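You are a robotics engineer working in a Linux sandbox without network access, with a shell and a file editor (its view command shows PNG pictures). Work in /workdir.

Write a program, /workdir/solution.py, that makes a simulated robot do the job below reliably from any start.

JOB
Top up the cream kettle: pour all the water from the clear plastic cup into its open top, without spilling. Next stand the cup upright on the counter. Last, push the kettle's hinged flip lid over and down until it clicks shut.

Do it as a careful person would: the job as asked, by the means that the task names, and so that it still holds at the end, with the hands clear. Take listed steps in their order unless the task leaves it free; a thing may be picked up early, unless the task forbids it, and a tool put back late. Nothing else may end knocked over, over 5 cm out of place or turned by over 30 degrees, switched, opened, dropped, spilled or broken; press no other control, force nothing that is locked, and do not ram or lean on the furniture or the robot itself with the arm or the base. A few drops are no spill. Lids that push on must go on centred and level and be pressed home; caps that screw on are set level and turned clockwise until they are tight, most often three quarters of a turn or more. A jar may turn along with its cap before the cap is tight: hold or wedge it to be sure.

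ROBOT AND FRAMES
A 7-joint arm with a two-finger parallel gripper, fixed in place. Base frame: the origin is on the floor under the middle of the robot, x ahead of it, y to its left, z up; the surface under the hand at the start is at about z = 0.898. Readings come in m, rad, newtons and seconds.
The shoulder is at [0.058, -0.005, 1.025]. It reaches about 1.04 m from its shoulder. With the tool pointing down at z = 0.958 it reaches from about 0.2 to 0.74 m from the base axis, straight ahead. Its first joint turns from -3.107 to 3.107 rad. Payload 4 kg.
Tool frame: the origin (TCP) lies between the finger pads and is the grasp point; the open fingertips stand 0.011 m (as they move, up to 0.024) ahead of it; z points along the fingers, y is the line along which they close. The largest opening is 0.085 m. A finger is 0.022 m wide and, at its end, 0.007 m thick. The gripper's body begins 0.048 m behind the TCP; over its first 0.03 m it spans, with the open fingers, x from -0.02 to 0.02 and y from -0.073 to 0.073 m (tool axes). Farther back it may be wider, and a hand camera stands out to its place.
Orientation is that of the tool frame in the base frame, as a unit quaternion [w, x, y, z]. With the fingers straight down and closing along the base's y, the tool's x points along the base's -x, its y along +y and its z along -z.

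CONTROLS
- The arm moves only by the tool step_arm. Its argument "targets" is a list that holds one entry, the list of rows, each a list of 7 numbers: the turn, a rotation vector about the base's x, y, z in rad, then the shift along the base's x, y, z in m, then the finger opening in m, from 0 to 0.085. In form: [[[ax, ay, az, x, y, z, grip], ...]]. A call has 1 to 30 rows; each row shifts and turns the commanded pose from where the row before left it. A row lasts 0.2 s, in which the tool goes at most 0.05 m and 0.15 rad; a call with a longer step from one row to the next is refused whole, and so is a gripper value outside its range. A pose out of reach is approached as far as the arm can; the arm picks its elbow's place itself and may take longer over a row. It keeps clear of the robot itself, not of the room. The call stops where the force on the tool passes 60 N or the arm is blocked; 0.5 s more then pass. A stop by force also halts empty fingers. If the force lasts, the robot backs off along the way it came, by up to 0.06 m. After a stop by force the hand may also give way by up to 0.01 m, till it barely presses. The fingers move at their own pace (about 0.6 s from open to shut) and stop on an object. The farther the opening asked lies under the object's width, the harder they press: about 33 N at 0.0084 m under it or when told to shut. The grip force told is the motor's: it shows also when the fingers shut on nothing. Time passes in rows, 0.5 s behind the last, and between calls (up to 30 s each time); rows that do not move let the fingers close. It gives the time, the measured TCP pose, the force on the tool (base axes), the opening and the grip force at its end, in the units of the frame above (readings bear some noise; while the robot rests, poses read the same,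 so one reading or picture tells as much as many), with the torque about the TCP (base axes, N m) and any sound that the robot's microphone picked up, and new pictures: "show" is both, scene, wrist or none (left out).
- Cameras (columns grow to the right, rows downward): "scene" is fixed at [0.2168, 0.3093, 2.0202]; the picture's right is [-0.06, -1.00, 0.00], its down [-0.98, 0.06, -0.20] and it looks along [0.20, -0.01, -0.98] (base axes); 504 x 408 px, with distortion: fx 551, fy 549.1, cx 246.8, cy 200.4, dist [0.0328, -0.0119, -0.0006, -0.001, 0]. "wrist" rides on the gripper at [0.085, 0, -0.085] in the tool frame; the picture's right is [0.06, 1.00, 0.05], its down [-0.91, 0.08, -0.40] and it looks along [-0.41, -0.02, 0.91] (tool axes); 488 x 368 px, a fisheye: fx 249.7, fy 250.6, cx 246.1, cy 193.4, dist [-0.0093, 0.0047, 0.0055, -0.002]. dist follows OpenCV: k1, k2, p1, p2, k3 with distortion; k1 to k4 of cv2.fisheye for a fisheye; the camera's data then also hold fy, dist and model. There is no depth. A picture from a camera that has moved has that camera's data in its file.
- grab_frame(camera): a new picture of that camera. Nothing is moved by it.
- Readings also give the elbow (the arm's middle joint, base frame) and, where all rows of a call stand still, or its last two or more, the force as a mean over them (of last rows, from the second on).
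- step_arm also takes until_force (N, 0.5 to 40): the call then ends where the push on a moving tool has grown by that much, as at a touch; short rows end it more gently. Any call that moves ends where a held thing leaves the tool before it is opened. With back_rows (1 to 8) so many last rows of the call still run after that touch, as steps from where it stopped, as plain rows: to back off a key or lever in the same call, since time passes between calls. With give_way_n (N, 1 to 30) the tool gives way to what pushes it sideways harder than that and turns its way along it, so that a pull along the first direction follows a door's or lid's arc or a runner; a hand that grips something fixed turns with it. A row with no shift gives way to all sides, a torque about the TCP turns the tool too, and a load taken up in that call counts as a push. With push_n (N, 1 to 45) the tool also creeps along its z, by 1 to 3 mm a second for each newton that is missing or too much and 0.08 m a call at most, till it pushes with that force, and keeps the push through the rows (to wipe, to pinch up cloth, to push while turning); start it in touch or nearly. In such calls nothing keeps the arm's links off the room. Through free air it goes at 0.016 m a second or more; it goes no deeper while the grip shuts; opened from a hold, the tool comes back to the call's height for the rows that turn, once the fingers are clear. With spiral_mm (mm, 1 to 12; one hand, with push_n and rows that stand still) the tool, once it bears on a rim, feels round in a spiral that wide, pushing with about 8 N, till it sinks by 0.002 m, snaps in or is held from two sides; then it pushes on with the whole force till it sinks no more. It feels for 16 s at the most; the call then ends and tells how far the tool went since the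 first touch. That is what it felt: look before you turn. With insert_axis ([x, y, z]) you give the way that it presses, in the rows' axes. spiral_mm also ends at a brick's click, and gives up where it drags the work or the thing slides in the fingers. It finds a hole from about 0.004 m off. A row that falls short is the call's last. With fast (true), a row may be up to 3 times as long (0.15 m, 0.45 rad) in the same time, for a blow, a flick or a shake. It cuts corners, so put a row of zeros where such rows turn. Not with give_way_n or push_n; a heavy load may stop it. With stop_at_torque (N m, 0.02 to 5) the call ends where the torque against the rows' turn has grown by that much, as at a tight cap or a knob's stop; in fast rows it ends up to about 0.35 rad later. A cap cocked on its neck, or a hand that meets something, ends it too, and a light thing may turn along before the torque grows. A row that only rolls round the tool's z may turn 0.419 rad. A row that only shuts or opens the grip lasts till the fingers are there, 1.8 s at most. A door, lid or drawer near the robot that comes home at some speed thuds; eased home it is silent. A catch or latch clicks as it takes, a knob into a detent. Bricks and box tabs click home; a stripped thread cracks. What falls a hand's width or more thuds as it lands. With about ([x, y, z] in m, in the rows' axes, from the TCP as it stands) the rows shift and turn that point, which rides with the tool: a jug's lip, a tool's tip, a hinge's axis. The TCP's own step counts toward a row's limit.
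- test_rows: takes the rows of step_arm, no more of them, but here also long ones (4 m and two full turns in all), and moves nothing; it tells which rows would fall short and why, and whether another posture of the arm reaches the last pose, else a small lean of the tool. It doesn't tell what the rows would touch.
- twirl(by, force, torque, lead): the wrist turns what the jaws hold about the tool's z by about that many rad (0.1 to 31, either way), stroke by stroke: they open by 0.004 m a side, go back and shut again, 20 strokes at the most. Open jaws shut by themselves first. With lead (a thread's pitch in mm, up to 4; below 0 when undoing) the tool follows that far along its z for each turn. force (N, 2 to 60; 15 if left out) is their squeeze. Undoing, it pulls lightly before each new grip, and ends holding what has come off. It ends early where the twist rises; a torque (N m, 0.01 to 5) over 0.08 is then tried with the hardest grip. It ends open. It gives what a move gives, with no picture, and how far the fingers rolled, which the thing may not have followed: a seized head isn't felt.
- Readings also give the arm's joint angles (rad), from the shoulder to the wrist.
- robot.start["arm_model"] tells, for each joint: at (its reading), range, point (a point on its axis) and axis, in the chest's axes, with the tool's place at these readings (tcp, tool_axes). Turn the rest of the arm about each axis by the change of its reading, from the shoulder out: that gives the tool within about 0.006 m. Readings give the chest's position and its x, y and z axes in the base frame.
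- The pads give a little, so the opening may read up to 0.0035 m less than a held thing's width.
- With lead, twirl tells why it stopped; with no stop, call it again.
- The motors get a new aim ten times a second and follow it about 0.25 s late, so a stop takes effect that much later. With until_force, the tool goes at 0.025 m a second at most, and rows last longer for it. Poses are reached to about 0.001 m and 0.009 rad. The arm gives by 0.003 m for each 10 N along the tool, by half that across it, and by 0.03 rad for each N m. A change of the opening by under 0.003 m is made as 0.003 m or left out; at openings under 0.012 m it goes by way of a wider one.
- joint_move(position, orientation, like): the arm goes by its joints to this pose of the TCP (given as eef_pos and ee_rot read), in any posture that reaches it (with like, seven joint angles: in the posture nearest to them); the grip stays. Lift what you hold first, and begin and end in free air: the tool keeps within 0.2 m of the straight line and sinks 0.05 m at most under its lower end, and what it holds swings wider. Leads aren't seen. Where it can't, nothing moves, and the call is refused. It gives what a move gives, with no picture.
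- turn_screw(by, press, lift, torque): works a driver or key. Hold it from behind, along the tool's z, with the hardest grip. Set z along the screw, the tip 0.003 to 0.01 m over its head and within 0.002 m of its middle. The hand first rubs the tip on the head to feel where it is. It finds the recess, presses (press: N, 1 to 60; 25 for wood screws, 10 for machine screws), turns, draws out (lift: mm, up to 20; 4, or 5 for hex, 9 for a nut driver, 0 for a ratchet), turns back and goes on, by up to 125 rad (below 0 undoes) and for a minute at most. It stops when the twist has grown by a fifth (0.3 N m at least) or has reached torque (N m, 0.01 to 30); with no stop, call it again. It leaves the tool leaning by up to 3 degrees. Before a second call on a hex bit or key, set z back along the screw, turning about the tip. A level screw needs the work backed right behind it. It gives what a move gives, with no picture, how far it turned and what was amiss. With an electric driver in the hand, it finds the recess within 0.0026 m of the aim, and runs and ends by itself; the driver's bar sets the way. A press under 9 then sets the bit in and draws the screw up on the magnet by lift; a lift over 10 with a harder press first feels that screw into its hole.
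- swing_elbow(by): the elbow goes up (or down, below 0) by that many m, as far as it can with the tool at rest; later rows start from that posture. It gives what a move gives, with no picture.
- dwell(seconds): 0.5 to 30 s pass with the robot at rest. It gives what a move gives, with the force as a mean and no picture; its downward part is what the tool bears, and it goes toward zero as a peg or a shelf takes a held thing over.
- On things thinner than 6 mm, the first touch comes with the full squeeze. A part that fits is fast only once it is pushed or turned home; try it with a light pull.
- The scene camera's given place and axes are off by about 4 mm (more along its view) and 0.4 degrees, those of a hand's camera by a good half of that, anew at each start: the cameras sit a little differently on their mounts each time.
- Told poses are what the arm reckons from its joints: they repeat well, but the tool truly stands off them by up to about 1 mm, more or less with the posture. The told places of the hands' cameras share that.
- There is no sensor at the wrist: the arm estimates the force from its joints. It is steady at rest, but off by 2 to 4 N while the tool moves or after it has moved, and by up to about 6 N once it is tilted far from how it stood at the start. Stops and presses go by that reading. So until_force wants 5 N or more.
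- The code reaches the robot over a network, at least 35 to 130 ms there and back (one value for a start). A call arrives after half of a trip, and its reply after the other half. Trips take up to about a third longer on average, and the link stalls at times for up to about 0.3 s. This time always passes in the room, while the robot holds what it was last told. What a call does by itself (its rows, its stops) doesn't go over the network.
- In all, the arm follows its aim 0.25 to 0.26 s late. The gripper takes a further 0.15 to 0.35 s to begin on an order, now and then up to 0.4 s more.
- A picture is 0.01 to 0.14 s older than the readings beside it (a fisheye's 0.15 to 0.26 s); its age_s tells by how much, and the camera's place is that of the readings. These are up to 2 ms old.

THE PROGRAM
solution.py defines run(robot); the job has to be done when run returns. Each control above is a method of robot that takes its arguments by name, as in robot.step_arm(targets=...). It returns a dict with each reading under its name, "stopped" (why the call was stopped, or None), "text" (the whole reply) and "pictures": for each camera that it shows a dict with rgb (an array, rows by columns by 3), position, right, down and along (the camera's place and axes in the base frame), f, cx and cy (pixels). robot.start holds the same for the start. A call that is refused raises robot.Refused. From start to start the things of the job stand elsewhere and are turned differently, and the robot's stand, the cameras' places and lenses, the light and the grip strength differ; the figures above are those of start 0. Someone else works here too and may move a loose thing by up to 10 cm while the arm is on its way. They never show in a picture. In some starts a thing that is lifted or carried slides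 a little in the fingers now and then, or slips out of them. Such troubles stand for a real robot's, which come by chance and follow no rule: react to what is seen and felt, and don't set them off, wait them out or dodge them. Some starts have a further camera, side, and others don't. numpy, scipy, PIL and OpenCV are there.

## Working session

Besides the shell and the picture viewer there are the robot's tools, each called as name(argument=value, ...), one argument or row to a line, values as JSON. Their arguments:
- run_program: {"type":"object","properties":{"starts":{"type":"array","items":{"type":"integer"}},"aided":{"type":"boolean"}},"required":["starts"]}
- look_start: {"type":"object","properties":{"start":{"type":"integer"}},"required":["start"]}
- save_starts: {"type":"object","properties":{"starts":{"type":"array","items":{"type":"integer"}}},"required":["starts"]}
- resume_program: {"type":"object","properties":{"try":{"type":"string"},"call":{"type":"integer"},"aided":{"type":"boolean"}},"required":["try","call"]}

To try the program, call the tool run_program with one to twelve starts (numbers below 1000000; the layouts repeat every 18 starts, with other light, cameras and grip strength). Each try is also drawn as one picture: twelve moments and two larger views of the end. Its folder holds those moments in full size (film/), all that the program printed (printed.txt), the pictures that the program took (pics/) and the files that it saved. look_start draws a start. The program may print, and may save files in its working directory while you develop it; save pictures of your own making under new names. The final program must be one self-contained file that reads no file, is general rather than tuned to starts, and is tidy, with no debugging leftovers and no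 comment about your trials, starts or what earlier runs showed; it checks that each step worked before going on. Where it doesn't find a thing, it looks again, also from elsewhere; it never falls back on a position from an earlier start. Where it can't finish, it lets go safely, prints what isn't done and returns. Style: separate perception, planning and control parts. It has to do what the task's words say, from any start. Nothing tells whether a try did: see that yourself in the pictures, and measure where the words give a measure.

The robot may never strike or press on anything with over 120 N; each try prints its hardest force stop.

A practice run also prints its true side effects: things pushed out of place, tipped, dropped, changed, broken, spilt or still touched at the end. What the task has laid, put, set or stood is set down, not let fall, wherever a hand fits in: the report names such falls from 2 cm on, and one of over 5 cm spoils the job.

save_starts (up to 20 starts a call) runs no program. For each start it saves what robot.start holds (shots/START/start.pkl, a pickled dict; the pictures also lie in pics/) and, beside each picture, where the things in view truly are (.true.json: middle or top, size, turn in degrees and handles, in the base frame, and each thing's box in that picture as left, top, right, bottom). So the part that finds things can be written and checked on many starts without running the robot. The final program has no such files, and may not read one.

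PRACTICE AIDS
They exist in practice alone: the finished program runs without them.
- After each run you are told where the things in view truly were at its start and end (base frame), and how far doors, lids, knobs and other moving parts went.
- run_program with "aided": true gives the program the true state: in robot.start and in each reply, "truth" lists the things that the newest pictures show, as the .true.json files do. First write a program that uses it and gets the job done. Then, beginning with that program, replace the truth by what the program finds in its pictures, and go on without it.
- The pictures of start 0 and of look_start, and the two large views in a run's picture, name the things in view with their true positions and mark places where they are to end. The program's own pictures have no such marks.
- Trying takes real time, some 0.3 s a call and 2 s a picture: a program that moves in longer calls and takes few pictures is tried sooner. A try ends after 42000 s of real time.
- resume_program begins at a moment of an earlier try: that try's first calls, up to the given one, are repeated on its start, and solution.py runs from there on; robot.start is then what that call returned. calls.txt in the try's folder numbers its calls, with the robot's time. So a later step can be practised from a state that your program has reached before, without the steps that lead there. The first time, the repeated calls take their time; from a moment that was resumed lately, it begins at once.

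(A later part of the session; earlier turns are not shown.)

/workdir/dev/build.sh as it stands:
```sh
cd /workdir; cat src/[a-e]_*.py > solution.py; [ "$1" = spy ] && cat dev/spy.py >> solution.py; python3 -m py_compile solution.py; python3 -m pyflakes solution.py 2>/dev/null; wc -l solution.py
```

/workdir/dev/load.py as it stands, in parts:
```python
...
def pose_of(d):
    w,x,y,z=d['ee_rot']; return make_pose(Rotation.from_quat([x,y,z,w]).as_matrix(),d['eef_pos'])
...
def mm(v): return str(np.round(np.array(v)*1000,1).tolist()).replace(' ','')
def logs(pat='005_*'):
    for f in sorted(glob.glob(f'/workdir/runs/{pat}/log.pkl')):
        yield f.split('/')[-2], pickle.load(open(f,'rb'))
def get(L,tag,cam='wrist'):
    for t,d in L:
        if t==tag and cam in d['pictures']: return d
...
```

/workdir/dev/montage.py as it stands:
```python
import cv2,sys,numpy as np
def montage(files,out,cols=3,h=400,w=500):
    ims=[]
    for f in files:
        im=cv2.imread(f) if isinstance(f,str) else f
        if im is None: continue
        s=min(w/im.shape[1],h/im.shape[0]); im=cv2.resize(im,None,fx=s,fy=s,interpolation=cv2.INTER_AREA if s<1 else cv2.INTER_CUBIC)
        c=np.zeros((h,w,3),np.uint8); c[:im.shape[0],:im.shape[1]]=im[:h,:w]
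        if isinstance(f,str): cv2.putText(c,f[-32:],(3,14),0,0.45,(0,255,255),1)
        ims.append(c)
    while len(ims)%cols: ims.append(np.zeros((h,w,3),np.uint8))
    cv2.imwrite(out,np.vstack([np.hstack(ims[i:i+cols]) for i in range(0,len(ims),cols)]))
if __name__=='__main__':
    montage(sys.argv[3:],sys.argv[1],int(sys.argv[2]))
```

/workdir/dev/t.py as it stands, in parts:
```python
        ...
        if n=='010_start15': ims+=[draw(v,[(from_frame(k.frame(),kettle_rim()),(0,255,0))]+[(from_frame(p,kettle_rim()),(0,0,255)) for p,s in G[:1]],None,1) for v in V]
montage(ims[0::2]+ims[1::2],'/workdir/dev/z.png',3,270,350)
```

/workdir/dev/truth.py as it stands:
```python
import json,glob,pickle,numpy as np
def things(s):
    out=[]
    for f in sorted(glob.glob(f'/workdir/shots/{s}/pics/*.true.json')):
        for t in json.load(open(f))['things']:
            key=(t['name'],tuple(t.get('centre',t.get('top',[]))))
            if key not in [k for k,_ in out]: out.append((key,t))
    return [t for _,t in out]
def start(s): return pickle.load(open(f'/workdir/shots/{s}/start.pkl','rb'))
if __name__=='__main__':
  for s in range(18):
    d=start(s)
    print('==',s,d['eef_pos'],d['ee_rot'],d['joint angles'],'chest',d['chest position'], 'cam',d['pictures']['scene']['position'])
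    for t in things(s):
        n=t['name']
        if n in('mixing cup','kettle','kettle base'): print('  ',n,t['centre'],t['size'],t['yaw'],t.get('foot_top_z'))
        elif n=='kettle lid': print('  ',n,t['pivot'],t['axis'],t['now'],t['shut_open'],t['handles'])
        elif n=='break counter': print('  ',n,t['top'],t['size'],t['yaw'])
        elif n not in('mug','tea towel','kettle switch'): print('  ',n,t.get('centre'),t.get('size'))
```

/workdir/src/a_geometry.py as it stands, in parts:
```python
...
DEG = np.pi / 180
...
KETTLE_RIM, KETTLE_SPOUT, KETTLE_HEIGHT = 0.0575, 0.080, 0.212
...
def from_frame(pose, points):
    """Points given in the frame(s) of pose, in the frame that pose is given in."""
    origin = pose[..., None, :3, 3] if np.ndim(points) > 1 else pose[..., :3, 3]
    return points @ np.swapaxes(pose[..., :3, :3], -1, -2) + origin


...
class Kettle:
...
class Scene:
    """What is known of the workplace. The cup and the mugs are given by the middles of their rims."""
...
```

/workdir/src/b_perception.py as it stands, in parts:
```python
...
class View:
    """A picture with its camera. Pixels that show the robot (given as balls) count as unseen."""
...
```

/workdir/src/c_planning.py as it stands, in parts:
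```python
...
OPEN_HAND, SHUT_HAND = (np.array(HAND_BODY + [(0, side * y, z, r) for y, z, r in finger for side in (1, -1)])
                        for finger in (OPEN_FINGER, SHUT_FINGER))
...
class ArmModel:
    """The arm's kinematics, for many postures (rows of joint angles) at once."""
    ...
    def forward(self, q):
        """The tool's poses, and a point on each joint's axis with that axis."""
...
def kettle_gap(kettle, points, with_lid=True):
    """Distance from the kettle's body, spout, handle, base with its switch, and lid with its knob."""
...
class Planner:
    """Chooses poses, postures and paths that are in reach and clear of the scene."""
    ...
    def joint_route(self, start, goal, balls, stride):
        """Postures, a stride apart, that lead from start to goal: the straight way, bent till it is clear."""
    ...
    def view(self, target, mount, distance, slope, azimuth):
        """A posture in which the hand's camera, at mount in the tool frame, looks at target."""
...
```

run_program(
  starts=[900010,990011,18012,36013,54014,72015,126016,144017],
)

```text
start 900010: the program ran to its end; ended at 158 s after 91 calls; force stops 0; side effects: none; picture: runs/019_start900010/film.png
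truly, at the start (base frame, m): mixing cup middle [0.512, 0.068, 0.946], turned 178.0 degrees; kettle middle [0.548, 0.405, 1.01], turned -86.0 degrees; break counter top [0.549, -0.163, 0.896], turned -88.0 degrees; kettle lid middle [0.551, 0.383, 1.169], turned to 82.0 degrees (shut 0.0, open 82.0); mug middle [0.428, -0.114, 0.944], turned -146.0 degrees; mug middle [0.379, -0.233, 0.944], turned -118.0 degrees; tea towel middle [0.683, -0.017, 0.899], its own corners [[0.604, 0.057, 0.897], [0.603, 0.05, 0.899], [0.607, 0.051, 0.901], [0.611, 0.054, 0.903]], 27% lying open; kettle switch middle [0.454, 0.374, 0.934], turned to 0.0 degrees (shut 0.0, open 14.0); mug middle [0.522, -0.33, 0.944], turned -64.0 degrees
truly, at the end (base frame, m): mixing cup middle [0.513, 0.068, 0.946], turned 179.0 degrees; kettle middle [0.548, 0.405, 1.01], turned -86.0 degrees; break counter top [0.549, -0.163, 0.896], turned -88.0 degrees; kettle lid middle [0.547, 0.433, 1.111], turned to -0.0 degrees (shut 0.0, open 82.0); kettle switch middle [0.454, 0.374, 0.934], turned to 0.0 degrees (shut 0.0, open 14.0); kettle base middle [0.547, 0.435, 0.908], turned -102.0 degrees
truly, parts that move: kettle lid turns from 0 (shut) to 82 (open) degrees: 82 at the start, -0 to 82 on the way, -0 at the end; kettle switch turns from 0 (shut) to 14 (open) degrees: 0 at the start, 0 to 0 on the way, 0 at the end
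Done: water poured, cup stood on the counter, lid shut.

start 990011: the program ran to its end; ended at 170 s after 97 calls; force stops 0; side effects: none; picture: runs/019_start990011/film.png
truly, at the start (base frame, m): mixing cup middle [0.358, 0.181, 0.949], turned 54.0 degrees; kettle middle [0.58, 0.304, 1.013], turned -78.0 degrees; kettle lid middle [0.585, 0.283, 1.171], turned to 82.0 degrees (shut 0.0, open 82.0); mug middle [0.493, -0.032, 0.946], turned -150.0 degrees; mug middle [0.352, -0.21, 0.946], turned -145.0 degrees; mug middle [0.472, -0.262, 0.946], turned -89.0 degrees; kettle switch middle [0.49, 0.261, 0.937], turned to 0.0 degrees (shut 0.0, open 14.0); tea towel middle [0.671, -0.138, 0.902], its own corners [[0.603, -0.054, 0.9], [0.601, -0.061, 0.902], [0.605, -0.061, 0.903], [0.61, -0.058, 0.905]], 27% lying open; kettle base middle [0.575, 0.33, 0.91], turned -81.0 degrees
truly, at the end (base frame, m): mixing cup middle [0.357, 0.181, 0.949], turned 56.0 degrees; kettle middle [0.58, 0.304, 1.013], turned -78.0 degrees; break counter top [0.519, -0.264, 0.899], turned -95.0 degrees; kettle lid middle [0.575, 0.332, 1.114], turned to -0.0 degrees (shut 0.0, open 82.0); kettle switch middle [0.49, 0.261, 0.937], turned to 0.0 degrees (shut 0.0, open 14.0); kettle base middle [0.575, 0.33, 0.91], turned -81.0 degrees; mug middle [0.493, -0.032, 0.946], turned -150.0 degrees
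truly, parts that move: kettle lid turns from 0 (shut) to 82 (open) degrees: 82 at the start, -0 to 82 on the way, -0 at the end; kettle switch turns from 0 (shut) to 14 (open) degrees: 0 at the start, 0 to 0 on the way, 0 at the end; microwave door turns from 0 (shut) to 100 (open) degrees: 0 at the start, 0 to 0 on the way, 0 at the end; spare glove drawer slides from 0 (shut) to 376 (open) mm: 0 at the start, 0 to 0 on the way, 0 at the end
Done: water poured, cup stood on the counter, lid shut.

start 18012: the program ran to its end; ended at 167 s after 92 calls; force stops 0; side effects: none; picture: runs/019_start18012/film.png
truly, at the start (base frame, m): mixing cup middle [0.376, 0.198, 0.953], turned 100.0 degrees; kettle middle [0.622, 0.307, 1.017], turned -116.0 degrees; break counter top [0.548, -0.257, 0.903], turned -97.0 degrees; kettle lid middle [0.613, 0.288, 1.175], turned to 81.9 degrees (shut 0.0, open 82.0); mug middle [0.454, -0.073, 0.95], turned -121.0 degrees; mug middle [0.381, -0.24, 0.95], turned -127.0 degrees; mug middle [0.451, -0.363, 0.95], turned -79.0 degrees; tea towel middle [0.703, -0.135, 0.906], its own corners [[0.637, -0.049, 0.904], [0.635, -0.056, 0.906], [0.639, -0.055, 0.907], [0.644, -0.053, 0.909]], 27% lying open; kettle switch middle [0.524, 0.328, 0.941], turned to 0.0 degrees (shut 0.0, open 14.0)
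truly, at the end (base frame, m): mixing cup middle [0.376, 0.197, 0.953], turned 109.0 degrees; kettle middle [0.622, 0.307, 1.017], turned -116.0 degrees; break counter top [0.548, -0.257, 0.903], turned -97.0 degrees; kettle lid middle [0.634, 0.332, 1.118], turned to -0.0 degrees (shut 0.0, open 82.0); kettle switch middle [0.524, 0.328, 0.941], turned to 0.0 degrees (shut 0.0, open 14.0); kettle base middle [0.637, 0.331, 0.914], turned -110.0 degrees
truly, parts that move: kettle lid turns from 0 (shut) to 82 (open) degrees: 81.9 at the start, -0 to 81.9 on the way, -0 at the end; kettle switch turns from 0 (shut) to 14 (open) degrees: 0 at the start, 0 to 0 on the way, 0 at the end; spare glove drawer slides from 0 (shut) to 376 (open) mm: 0 at the start, 0 to 0 on the way, 0 at the end
Done: water poured, cup stood on the counter, lid shut.

start 36013: the program ran to its end; ended at 148 s after 88 calls; force stops 0; side effects: none; picture: runs/019_start36013/film.png
truly, at the start (base frame, m): mixing cup middle [0.484, 0.018, 0.941], turned 29.0 degrees; kettle middle [0.609, 0.208, 1.005], turned -52.0 degrees; break counter top [0.626, -0.385, 0.891], turned -87.0 degrees; kettle lid middle [0.623, 0.191, 1.163], turned to 82.0 degrees (shut 0.0, open 82.0); mug middle [0.579, -0.136, 0.938], turned -111.0 degrees; mug middle [0.541, -0.284, 0.938], turned -46.0 degrees; kettle switch middle [0.547, 0.13, 0.929], turned to 0.0 degrees (shut 0.0, open 14.0); tea towel middle [0.759, -0.239, 0.893], its own corners [[0.679, -0.166, 0.892], [0.679, -0.172, 0.893], [0.683, -0.171, 0.895], [0.687, -0.168, 0.897]], 27% lying open; kettle base middle [0.593, 0.233, 0.902], turned -70.0 degrees; mug middle [0.622, -0.455, 0.938], turned -82.0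 degrees
truly, at the end (base frame, m): mixing cup middle [0.484, 0.016, 0.941], turned 27.0 degrees; kettle middle [0.609, 0.208, 1.005], turned -53.0 degrees; break counter top [0.626, -0.385, 0.891], turned -87.0 degrees; kettle lid middle [0.593, 0.231, 1.105], turned to -0.0 degrees (shut 0.0, open 82.0); kettle switch middle [0.547, 0.13, 0.929], turned to 0.0 degrees (shut 0.0, open 14.0); kettle base middle [0.593, 0.233, 0.902], turned -70.0 degrees; mug middle [0.579, -0.136, 0.938], turned -111.0 degrees
truly, parts that move: kettle lid turns from 0 (shut) to 82 (open) degrees: 82 at the start, -0 to 82 on the way, -0 at the end; kettle switch turns from 0 (shut) to 14 (open) degrees: 0 at the start, 0 to 0 on the way, 0 at the end
Done: water poured, cup stood on the counter, lid shut.

start 54014: the program ran to its end; ended at 158 s after 90 calls; force stops 0; side effects: none; picture: runs/019_start54014/film.png
truly, at the start (base frame, m): mixing cup middle [0.348, 0.308, 0.94], turned 43.0 degrees; kettle middle [0.564, 0.38, 1.004], turned -81.0 degrees; break counter top [0.552, -0.189, 0.89], turned -90.0 degrees; kettle lid middle [0.568, 0.359, 1.163], turned to 81.8 degrees (shut 0.0, open 82.0); mug middle [0.432, -0.042, 0.938], turned -90.0 degrees; mug middle [0.454, 0.163, 0.938], turned -143.0 degrees; mug middle [0.516, -0.221, 0.938], turned -113.0 degrees; kettle switch middle [0.473, 0.342, 0.928], turned to 0.0 degrees (shut 0.0, open 14.0); tea towel middle [0.691, -0.048, 0.893], its own corners [[0.615, 0.028, 0.891], [0.614, 0.022, 0.893], [0.618, 0.022, 0.895], [0.622, 0.025, 0.897]], 27% lying open
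truly, at the end (base frame, m): mixing cup middle [0.349, 0.308, 0.94], turned 42.0 degrees; kettle middle [0.564, 0.38, 1.004], turned -81.0 degrees; break counter top [0.552, -0.189, 0.89], turned -90.0 degrees; kettle lid middle [0.56, 0.408, 1.105], turned to -0.0 degrees (shut 0.0, open 82.0); kettle switch middle [0.473, 0.341, 0.928], turned to 0.0 degrees (shut 0.0, open 14.0); kettle base middle [0.559, 0.406, 0.902], turned -74.0 degrees; mug middle [0.454, 0.163, 0.938], turned -143.0 degrees
truly, parts that move: kettle lid turns from 0 (shut) to 82 (open) degrees: 81.8 at the start, -0 to 81.8 on the way, -0 at the end; kettle switch turns from 0 (shut) to 14 (open) degrees: 0 at the start, 0 to 0 on the way, 0 at the end; spare glove drawer slides from 0 (shut) to 376 (open) mm: 0 at the start, 0 to 0 on the way, 0 at the end
Done: water poured, cup stood on the counter, lid shut.

start 72015: the program ran to its end; ended at 143 s after 85 calls; force stops 0; side effects: none; picture: runs/019_start72015/film.png
truly, at the start (base frame, m): mixing cup middle [0.118, 0.527, 0.942], turned 104.0 degrees; kettle middle [0.295, 0.63, 1.006], turned -57.0 degrees; break counter top [0.641, 0.173, 0.892], turned -52.0 degrees; kettle lid middle [0.308, 0.612, 1.164], turned to 82.0 degrees (shut 0.0, open 82.0); mug middle [0.468, 0.209, 0.939], turned -12.0 degrees; mug middle [0.608, 0.206, 0.939], turned -99.0 degrees; mug middle [0.433, 0.4, 0.939], turned -50.0 degrees; tea towel middle [0.813, 0.181, 0.895], its own corners [[0.705, 0.185, 0.893], [0.709, 0.18, 0.895], [0.711, 0.183, 0.896], [0.712, 0.188, 0.898]], 27% lying open; tea towel middle [0.664, 0.37, 0.895], its own corners [[0.557, 0.383, 0.893], [0.56, 0.377, 0.895], [0.563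, 0.38, 0.896], [0.564, 0.385, 0.898]], 27% lying open
truly, at the end (base frame, m): mixing cup middle [0.119, 0.528, 0.942], turned 104.0 degrees; kettle middle [0.295, 0.63, 1.006], turned -57.0 degrees; kettle lid middle [0.28, 0.653, 1.107], turned to -0.0 degrees (shut 0.0, open 82.0); kettle switch middle [0.228, 0.557, 0.93], turned to 0.0 degrees (shut 0.0, open 14.0); kettle base middle [0.28, 0.658, 0.903], turned -55.0 degrees; mug middle [0.433, 0.4, 0.939], turned -50.0 degrees
truly, parts that move: kettle lid turns from 0 (shut) to 82 (open) degrees: 82 at the start, -0 to 82 on the way, -0 at the end; kettle switch turns from 0 (shut) to 14 (open) degrees: 0 at the start, 0 to 0 on the way, 0 at the end; spare glove drawer slides from 0 (shut) to 376 (open) mm: 0 at the start, 0 to 0 on the way, 0 at the end; towel drawer slides from 0 (shut) to 376 (open) mm: 0 at the start, 0 to 0 on the way, 0 at the end
Done: water poured, cup stood on the counter, lid shut.

start 126016: the program ran to its end; ended at 151 s after 86 calls; force stops 0; side effects: none; picture: runs/019_start126016/film.png
truly, at the start (base frame, m): mixing cup middle [0.356, 0.483, 0.95], turned -93.0 degrees; kettle middle [0.607, 0.413, 1.014], turned -82.0 degrees; break counter top [0.57, -0.171, 0.9], turned -92.0 degrees; kettle lid middle [0.61, 0.391, 1.172], turned to 82.0 degrees (shut 0.0, open 82.0); mug middle [0.402, -0.045, 0.947], turned -89.0 degrees; mug middle [0.557, 0.057, 0.947], turned -71.0 degrees; mug middle [0.529, -0.228, 0.947], turned -107.0 degrees; kettle switch middle [0.514, 0.376, 0.938], turned to 0.0 degrees (shut 0.0, open 14.0); tea towel middle [0.716, -0.037, 0.903], its own corners [[0.643, 0.043, 0.901], [0.642,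 0.037, 0.902], [0.646, 0.037, 0.904], [0.65, 0.04, 0.906]], 27% lying open
truly, at the end (base frame, m): mixing cup middle [0.356, 0.482, 0.95], turned -93.0 degrees; kettle middle [0.607, 0.413, 1.014], turned -82.0 degrees; break counter top [0.57, -0.171, 0.9], turned -92.0 degrees; kettle lid middle [0.604, 0.441, 1.114], turned to -0.0 degrees (shut 0.0, open 82.0); kettle switch middle [0.514, 0.376, 0.938], turned to 0.0 degrees (shut 0.0, open 14.0); kettle base middle [0.604, 0.449, 0.911], turned -83.0 degrees; spare glove drawer middle [0.494, 0.413, 0.739], slid to 0.0 (shut 0.0, open 0.376); mug middle [0.557, 0.057, 0.947], turned -71.0 degrees
truly, parts that move: kettle lid turns from 0 (shut) to 82 (open) degrees: 82 at the start, -0 to 82 on the way, -0 at the end; kettle switch turns from 0 (shut) to 14 (open) degrees: 0 at the start, 0 to 0 on the way, 0 at the end; spare glove drawer slides from 0 (shut) to 376 (open) mm: 0 at the start, 0 to 0 on the way, 0 at the end
Done: water poured, cup stood on the counter, lid shut.

start 144017: the program ran to its end; ended at 155 s after 83 calls; force stops 0; side effects: none; picture: runs/019_start144017/film.png
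truly, at the start (base frame, m): mixing cup middle [0.357, 0.205, 0.959], turned 56.0 degrees; kettle middle [0.559, 0.416, 1.023], turned -99.0 degrees; break counter top [0.536, -0.172, 0.909], turned -92.0 degrees; kettle lid middle [0.556, 0.394, 1.181], turned to 81.8 degrees (shut 0.0, open 82.0); mug middle [0.522, -0.044, 0.957], turned -124.0 degrees; mug middle [0.433, -0.256, 0.957], turned -81.0 degrees; tea towel middle [0.68, -0.037, 0.912], its own corners [[0.607, 0.042, 0.91], [0.606, 0.036, 0.912], [0.61, 0.036, 0.913], [0.614, 0.039, 0.916]], 27% lying open; mug middle [0.531, -0.3, 0.957], turned -81.0 degrees; kettle switch middle [0.46, 0.407, 0.947], turned to 0.0 degrees (shut 0.0, open 14.0)
truly, at the end (base frame, m): mixing cup middle [0.356, 0.205, 0.959], turned 57.0 degrees; kettle middle [0.559, 0.416, 1.023], turned -99.0 degrees; break counter top [0.536, -0.172, 0.909], turned -92.0 degrees; kettle lid middle [0.564, 0.443, 1.124], turned to -0.0 degrees (shut 0.0, open 82.0); kettle switch middle [0.46, 0.406, 0.947], turned to 0.0 degrees (shut 0.0, open 14.0); kettle base middle [0.567, 0.443, 0.921], turned -99.0 degrees
truly, parts that move: kettle lid turns from 0 (shut) to 82 (open) degrees: 81.8 at the start, -0 to 81.8 on the way, -0 at the end; kettle switch turns from 0 (shut) to 14 (open) degrees: 0 at the start, 0 to 0 on the way, 0 at the end; spare glove drawer slides from 0 (shut) to 376 (open) mm: 0 at the start, 0 to 0 on the way, 0 at the end
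Done: water poured, cup stood on the counter, lid shut.
```

View /workdir/runs/018_start360005/film.png

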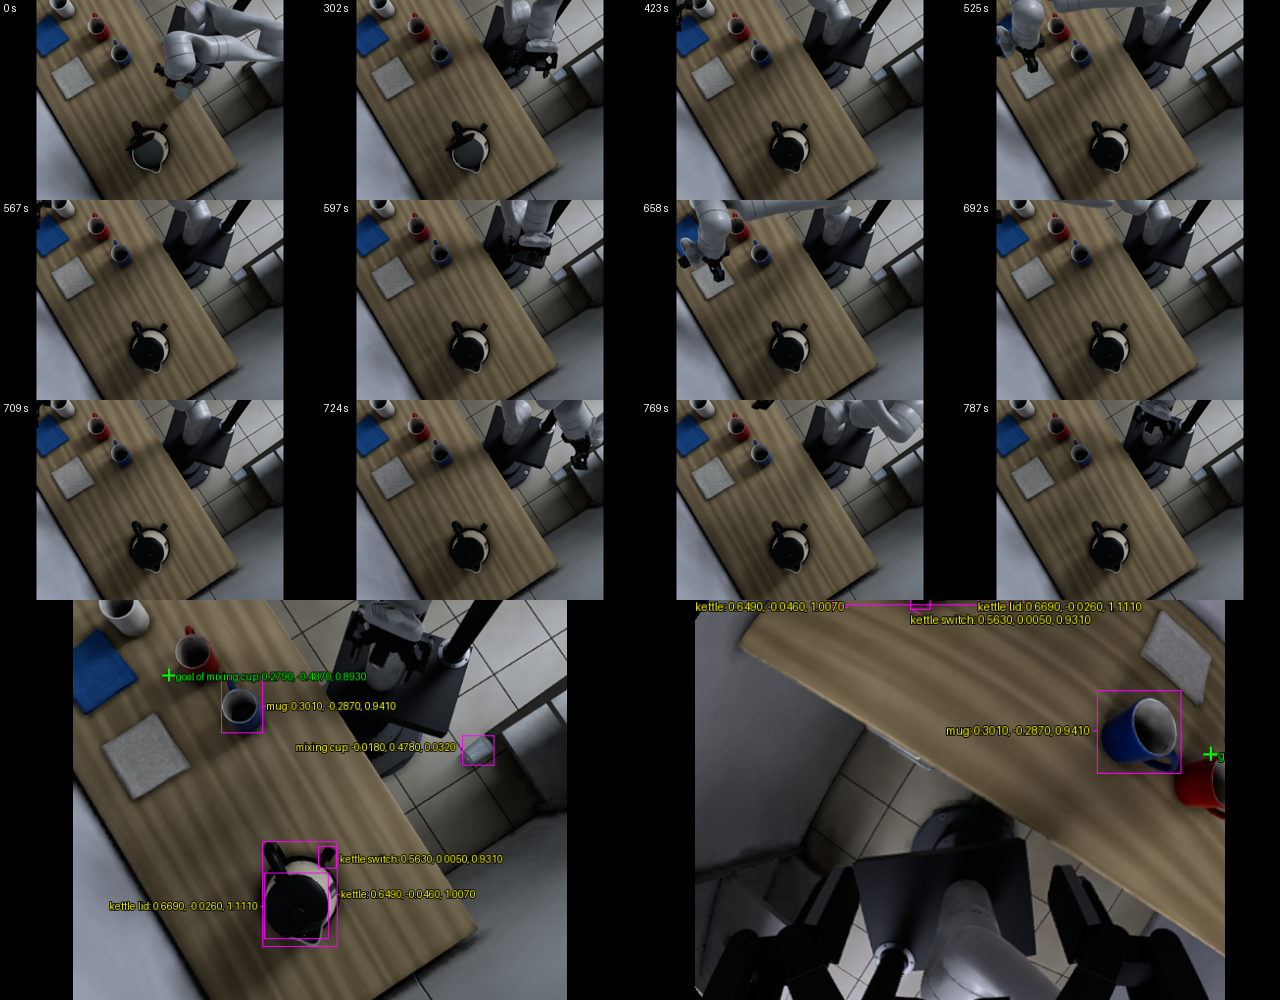

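```bash
cd /workdir/runs/018_start360005; sed -n '30,80p' calls.txt | tr '\n' ';'; echo; ls pics | grep png | head -48 | tr '\n' ' '; cat pics/$(ls pics | grep wrist.*json | sed -n 12p) | tr -d ' \n' | cut -c1-400
```

```text
30 55.8 s step_arm;31 56.8 s step_arm;32 57.8 s step_arm;33 58.0 s grab_frame;34 59.7 s step_arm;35 59.9 s grab_frame;36 61.1 s test_rows;37 64.8 s step_arm;38 64.9 s grab_frame;39 65.2 s grab_frame;40 69.1 s step_arm;41 71.8 s step_arm;42 71.9 s grab_frame;43 77.5 s step_arm;44 81.1 s dwell;45 86.1 s step_arm;46 88.8 s dwell;47 89.8 s step_arm;48 89.9 s grab_frame;49 93.9 s step_arm;50 96.8 s step_arm;51 98.0 s step_arm;52 99.4 s step_arm;53 101.4 s step_arm;54 103.3 s step_arm;55 103.4 s grab_frame;56 103.6 s grab_frame;57 103.7 s grab_frame;58 108.1 s joint_move;59 111.1 s joint_move;60 113.2 s joint_move;61 115.5 s joint_move;62 117.7 s joint_move;63 119.9 s joint_move;64 120.0 s grab_frame;65 120.2 s grab_frame;66 123.5 s joint_move;67 123.6 s grab_frame;68 123.8 s grab_frame;69 127.1 s joint_move;70 129.3 s joint_move;71 132.2 s joint_move;72 135.1 s joint_move;73 137.3 s joint_move;74 137.5 s grab_frame;75 137.6 s grab_frame;76 140.7 s joint_move;77 143.4 s joint_move;78 146.5 s joint_move;79 146.6 s grab_frame;80 146.8 s grab_frame;
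000_scene.png 000_wrist.png 002_wrist.png 003_scene.png 012_wrist.png 014_scene.png 017_wrist.png 018_scene.png 027_wrist.png 029_wrist.png 032_wrist.png 034_wrist.png 036_wrist.png 042_wrist.png 044_wrist.png 048_scene.png 049_wrist.png 053_wrist.png 061_wrist.png 070_wrist.png 071_wrist.png 072_scene.png 081_wrist.png 082_scene.png 084_wrist.png 085_scene.png 092_wrist.png 093_scene.png 098_wrist.png 099_scene.png 104_wrist.png 105_scene.png 110_wrist.png 111_scene.png 113_wrist.png 114_scene.png 116_wrist.png 117_scene.png 120_wrist.png 121_scene.png 124_wrist.png 125_scene.png 129_wrist.png 130_scene.png 132_wrist.png 133_scene.png 135_wrist.png 136_scene.png {"position":[0.4323,0.087,1.4069],"right":[-0.7536,-0.6572,0.0145],"down":[-0.3724,0.4086,-0.8333],"along":[0.5417,-0.6335,-0.5526],"f":272.2,"cx":252.3,"cy":187.1,"fy":273.2,"dist":[-0.023,0.0063,0.0098,-0.0018],"model":"fisheye","age_s":0.188}
```

```bash
cd /workdir/dev && python3 - <<'EOF'
from load import *
P='/workdir/runs/018_start360005/pics/'
ims=[]
for n in ('036','042','044','049','053','061'):
    im=cv2.imread(P+n+'_wrist.png'); im=(255*(im/255.)**0.7).astype('uint8'); cv2.putText(im,n,(5,30),0,1,(0,255,255),2); ims.append(im)
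montage(ims,'/workdir/dev/z.png',3,368,488)
EOF
sh build.sh; cat >> ../solution.py <<'EOF'

def run(robot):
    print(robot.start['text'][:330].replace('\n',' '))
EOF
```

```text
1315 solution.py
```

View /workdir/dev/z.png

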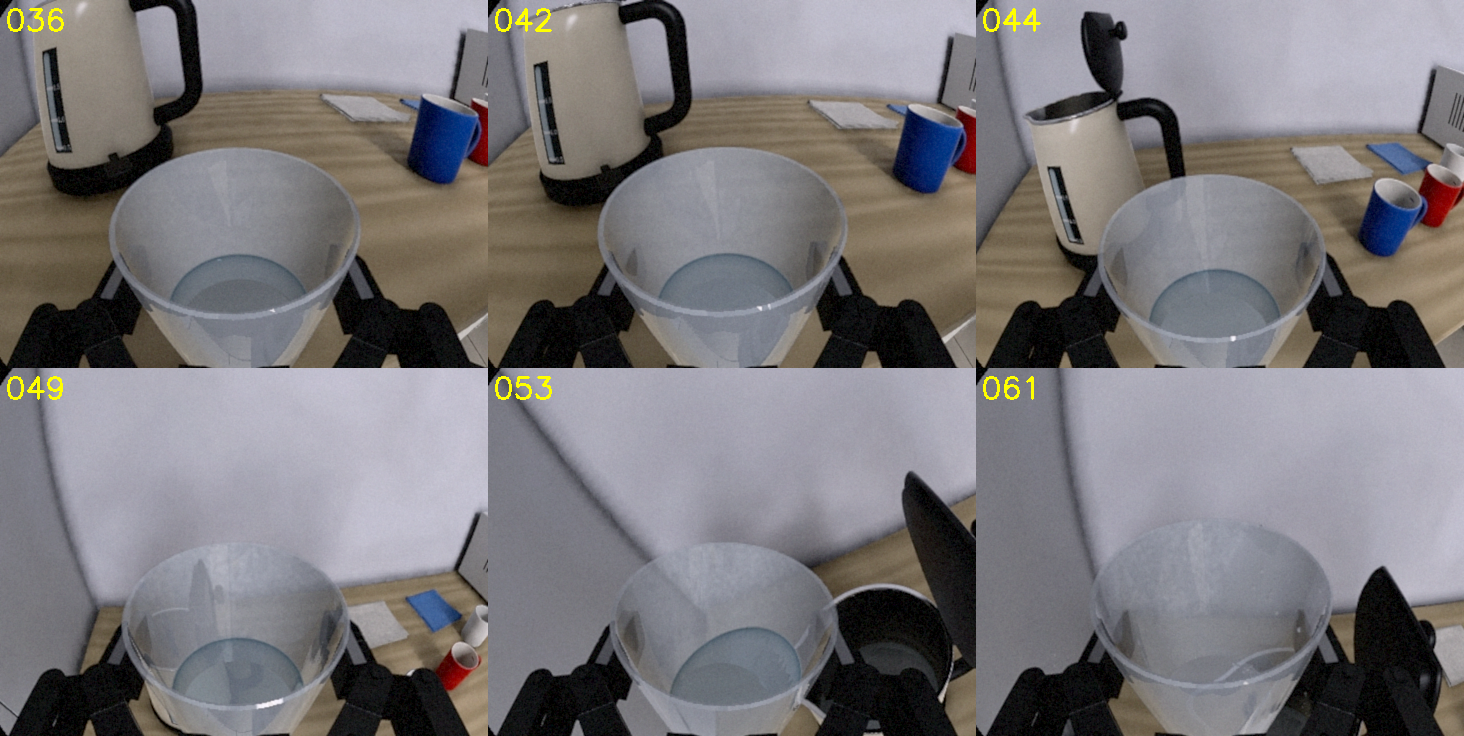

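resume_program(
  try="018_start360005",
  call=49,
)

```text
start 360005: the program ran to its end; ended at 94 s after 0 calls; force stops 0; side effects: mixing cup is still touched; picture: runs/020_start360005/film.png
truly, at the start (base frame, m): mixing cup middle [0.387, 0.036, 0.943], turned -109.0 degrees; kettle middle [0.649, -0.045, 1.007], turned -134.0 degrees; break counter top [0.279, -0.487, 0.893], turned -130.0 degrees; kettle lid middle [0.634, -0.062, 1.166], turned to 81.9 degrees (shut 0.0, open 82.0); kettle switch middle [0.563, 0.005, 0.931], turned to 0.0 degrees (shut 0.0, open 14.0); mug middle [0.301, -0.287, 0.941], turned -139.0 degrees; kettle base middle [0.673, -0.028, 0.905], turned -139.0 degrees
truly, at the end (base frame, m): mixing cup middle [0.482, 0.034, 1.301], turned -99.0 degrees; kettle middle [0.649, -0.046, 1.007], turned -135.0 degrees; break counter top [0.279, -0.487, 0.893], turned -130.0 degrees; kettle lid middle [0.634, -0.061, 1.166], turned to 81.9 degrees (shut 0.0, open 82.0); kettle switch middle [0.563, 0.005, 0.931], turned to 0.0 degrees (shut 0.0, open 14.0)
truly, parts that move: kettle lid turns from 0 (shut) to 82 (open) degrees: 81.9 at the start, 81.9 to 81.9 on the way, 81.9 at the end; kettle switch turns from 0 (shut) to 14 (open) degrees: 0 at the start, 0 to 0 on the way, 0 at the end
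time_s: 93.9 eef_pos: [0.4802, 0.0363, 1.3144] ee_rot: [0.257, 0.699, -0.303, 0.594] wrist_force: [-3.2, -0.6, -1.1] torque: [-0.09, -0.11, 0.39] grip_width: 0.0788 gripper_force: 20.2 joint angles: [1.164, 0.065, 0.304, 1.766, -1.775, -1.628, 1.297] elbow: [0.0771, 0.025, 1.445] joints allow a turn about the tool's z of: [4.363
```

```bash
cd /workdir && sh dev/build.sh && cp solution.py dev/final_v1.py && md5sum solution.py && cat >> solution.py <<'EOF'

def run(robot):
    print([l for l in robot.start['text'].split('\n') if not l.startswith(('chest','joints allow'))])
    robot.grab_frame(camera='wrist'); robot.grab_frame(camera='scene')
EOF
```

```text
1315 solution.py
0b84c57a66ba565f7877a9ba7766872c  solution.py
```

resume_program(
  try="018_start360005",
  call=50,
)

```text
start 360005: the program ran to its end; ended at 98 s after 2 calls; force stops 0; side effects: mixing cup is still touched; picture: runs/021_start360005/film.png
truly, at the start (base frame, m): mixing cup middle [0.387, 0.036, 0.943], turned -109.0 degrees; kettle middle [0.649, -0.045, 1.007], turned -134.0 degrees; break counter top [0.279, -0.487, 0.893], turned -130.0 degrees; kettle lid middle [0.634, -0.062, 1.166], turned to 81.9 degrees (shut 0.0, open 82.0); kettle switch middle [0.563, 0.005, 0.931], turned to 0.0 degrees (shut 0.0, open 14.0); mug middle [0.301, -0.287, 0.941], turned -139.0 degrees; kettle base middle [0.673, -0.028, 0.905], turned -139.0 degrees
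truly, at the end (base frame, m): mixing cup middle [0.389, 0.034, 1.074], turned -102.0 degrees; kettle middle [0.649, -0.046, 1.007], turned -135.0 degrees; break counter top [0.279, -0.487, 0.893], turned -130.0 degrees; kettle lid middle [0.634, -0.061, 1.166], turned to 81.9 degrees (shut 0.0, open 82.0); kettle switch middle [0.563, 0.005, 0.931], turned to 0.0 degrees (shut 0.0, open 14.0); kettle base middle [0.673, -0.028, 0.905], turned -139.0 degrees; mug middle [0.301, -0.287, 0.941], turned -139.0 degrees
truly, parts that move: kettle lid turns from 0 (shut) to 82 (open) degrees: 81.9 at the start, 81.9 to 81.9 on the way, 81.9 at the end; kettle switch turns from 0 (shut) to 14 (open) degrees: 0 at the start, 0 to 0 on the way, 0 at the end
['time_s: 97.5', 'eef_pos: [0.3874, 0.037, 1.0879]', 'ee_rot: [0.273, 0.695, -0.329, 0.578]', 'wrist_force: [-3.1, -0.2, -1.6]', 'torque: [-0.07, -0.18, 0.29]', 'grip_width: 0.0788', 'gripper_force: 20.2', 'joint angles: [1.311, 0.365, 0.253, 2.274, -2.04, -1.524, 0.504]', 'elbow: [0.1041, 0.145, 1.417]']
```

```bash
cd /workdir && sh dev/build.sh && cd dev && python3 - <<'EOF'
from load import *
d=sorted(glob.glob('/workdir/runs/*_start360005'))[-1]; fs=sorted(glob.glob(d+'/pics/*.png')); print(d,[f.split('/')[-1] for f in fs[-4:]])
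montage([(255*(cv2.imread(f)/255.)**0.7).astype('uint8') for f in fs[-2:]],'/workdir/dev/z.png',2,368,488)
EOF
```

```text
1315 solution.py
/workdir/runs/021_start360005 ['068_wrist.png', '069_scene.png']
```

View /workdir/dev/z.png

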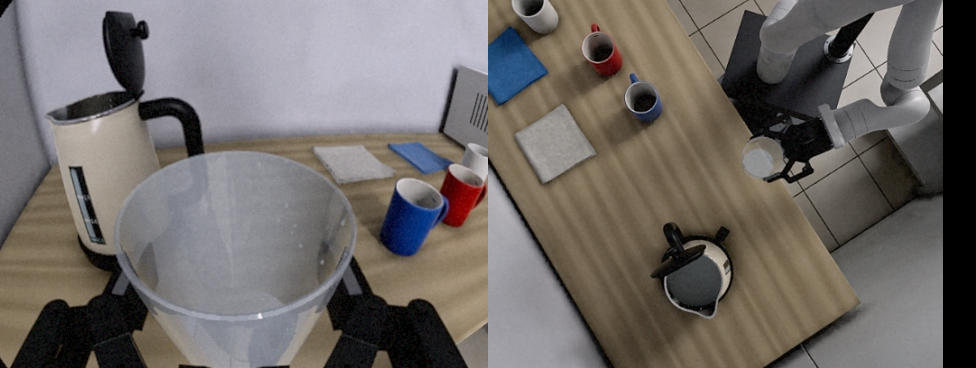

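```bash
cd /workdir/dev && python3 - <<'EOF'
from load import *
import json
P='/workdir/runs/018_start360005/pics/'
out=[];prev=None;ch=[]
for f in sorted(glob.glob(P+'*_wrist.json'))[14:]:
    j=json.load(open(f)); out.append(f[-14:-11]+':%d,%d,%d'%tuple(np.array(j['position'])*100))
print(' '.join(out))
fs=sorted(glob.glob(P+'*_scene.png'))
print(' '.join('%s:%d'%(f[-13:-10],cv2.imread(f)[300:310,215:225].mean()) for f in fs[:50]))
EOF
```

```text
070:29,14,128 071:29,14,128 081:32,7,129 084:23,-3,124 092:6,-25,129 098:18,-59,129 104:35,10,132 110:32,-59,129 113:39,-61,129 116:47,-40,129 120:22,23,124 124:32,-12,139 129:32,-59,129 132:48,-40,129 135:45,-43,129 139:32,7,129 143:24,26,139 149:38,-63,124 152:34,-57,129 155:48,-39,129 158:45,-43,129 164:20,-28,139 169:32,-58,129 172:46,-42,129 176:32,7,129 179:30,-2,128 181:30,-2,128 182:30,-2,128 188:33,-57,129 192:0,-31,129 197:38,-62,124 201:-3,-36,129 207:34,10,132 212:33,-57,129 215:37,-63,124 218:47,-40,129 221:45,-43,129 224:32,-12,139 229:32,-59,129 232:48,-40,129 235:45,-43,129 239:52,31,129 244:24,26,139 249:32,-58,129 252:38,-62,124 255:47,-40,129 258:45,-43,129 264:20,-28,139 269:32,-59,129 272:45,-42,129 276:32,7,129 278:32,7,129 279:32,7,129 285:33,-58,129 288:38,-63,124 291:48,-39,129 295:34,10,132 300:33,-58,129 303:39,-61,129 306:47,-40,129 309:45,-44,129 312:32,-12,139 317:33,-57,129 320:48,-39,129 323:45,-43,129 329:-10,-49,128 335:24,26,139 340:33,-57,129 343:38,-62,124 346:47,-40,129 352:-4,67,126 360:20,-28,139 365:33,-59,129 368:45,-42,129 372:32,7,129 374:32,7,129 375:32,7,129 381:32,-59,129 384:39,-63,124 387:47,-40,129 391:23,-2,124 394:35,10,132 399:32,-58,129 402:38,-62,129 405:47,-40,129 408:44,-44,129 411:32,-12,139 416:33,-58,129 419:47,-40,129 422:45,-43,129 426:32,7,129 430:24,26,139 435:32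,-58,129 438:39,-61,129 441:47,-40,129 449:-5,62,119 450:-5,62,119 461:37,-63,125 464:32,-59,129 467:48,-39,129 474:-4,67,126 479:34,10,132 484:33,-58,129 487:38,-62,124 490:47,-40,129 493:44,-44,129 496:32,-12,139 501:32,-59,129 504:47,-40,129 507:45,-43,129 510:51,30,129 515:24,26,139 520:32,-58,129 523:38,-61,129 526:48,-39,129 539:20,-28,139 544:33,-59,129 547:46,-42,129 551:25,-1,129
000:30 003:31 014:29 018:31 048:30 072:33 082:33 085:33 093:33 099:33 105:33 111:33 114:33 117:34 121:33 125:33 130:33 133:34 136:34 140:33 144:33 150:32 153:33 156:34 159:32 165:32 170:33 173:33 177:33 180:33 183:34 189:34 193:34 198:33 202:34 208:33 213:33 216:33 219:33 222:33 225:34 230:33 233:33 236:33 240:4 245:4 250:4 253:4 256:4 259:4
```

```bash
cd /workdir/dev && python3 - <<'EOF'
from load import *
import json
R='/workdir/runs/018_start360005/'
calls=[l.split() for l in open(R+'calls.txt') if l[0].isdigit()]
grabs=[i for i,c in enumerate(calls) if c[-1]=='grab_frame']; pics=sorted(f[-13:-10] for f in glob.glob(R+'pics/*.png') if '/000' not in f)
print(len(grabs),len(pics)); m=dict(zip(pics,grabs))
for a,b in (('236','239'),('441','449'),('526','539')): print(' ; '.join(c[0]+' '+c[1]+' '+c[-1][:5] for c in calls[m[a]:m[b]+1]))
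name,L=next(logs('016_start2039')); d=get(L,'check_cup_stands0'); M=ArmModel(L[0][1])
mount=np.linalg.inv(pose_of(L[0][1]))@View(L[0][1]['pictures']['wrist']).pose
sc=Scene(d['kettle'][0][2]-KETTLE_HEIGHT,Kettle(*d['kettle']),d['cup'],d['mugs']); P=Planner(M,sc); Q=[]
for n in ('235','239'):
    j=json.load(open(R+'pics/%s_wrist.json'%n)); p,a=np.array(j['position']),np.array(j['along']); sc.cup=p+a*(0.993-p[2])/a[2]
    Q.append(P.view(sc.cup,mount,0.3,90*DEG,None)); print(n,p,sc.cup,Q[-1],(M.forward(Q[-1][None])[0][0]@mount)[:3,3])
for k in range(3):
    r=[Q[0]]+P.joint_route(Q[0],Q[1],OPEN_HAND,0.9)
    q=np.concatenate([np.linspace(a,b,40) for a,b in zip(r,r[1:])]); T=M.forward(q)[0]
    print([mm(M.forward(x[None])[0][0][:3,3]/10) for x in r],'kettle gap',(kettle_gap(sc.kettle,from_frame(T,OPEN_HAND[:,:3]))-OPEN_HAND[:,3]).min().round(3))
montage([(255*(cv2.imread(R+'pics/'+f+'.png')/255.)**0.7).astype('uint8') for f in ('236_scene','239_wrist','240_scene','449_wrist')],'/workdir/dev/z.png',4,290,370)
EOF
```

```text
250 250
215 335.6 grab_ ; 216 338.7 joint ; 217 340.9 joint ; 218 341.0 grab_
420 617.8 grab_ ; 421 617.9 grab_ ; 422 621.4 joint ; 423 624.1 joint ; 424 626.9 joint ; 425 629.4 joint ; 426 631.4 joint ; 427 634.4 joint ; 428 634.5 grab_
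504 738.9 grab_ ; 505 739.1 grab_ ; 506 742.5 joint ; 507 745.0 joint ; 508 747.5 joint ; 509 750.1 joint ; 510 752.0 joint ; 511 755.5 joint ; 512 758.3 joint ; 513 761.7 joint ; 514 764.8 joint ; 515 767.0 joint ; 516 768.9 joint ; 517 769.1 grab_
235 [ 0.45 -0.44  1.29] [ 0.45 -0.44  0.99] [-0.46  0.31  0.65  1.17 -0.27  1.36  0.22] [ 0.44 -0.45  1.29]
239 [0.52 0.31 1.3 ] [0.53 0.31 0.99] [ 0.52  0.21 -0.03  1.25 -0.    1.31  0.02] [0.53 0.3  1.29]
['[40.6,-41.6,118.4]', '[58.0,-8.8,117.7]', '[49.6,27.0,118.4]'] kettle gap -0.016
['[40.6,-41.6,118.4]', '[58.0,-8.8,117.7]', '[49.6,27.0,118.4]'] kettle gap -0.016
['[40.6,-41.6,118.4]', '[58.0,-8.8,117.7]', '[49.6,27.0,118.4]'] kettle gap -0.016
```

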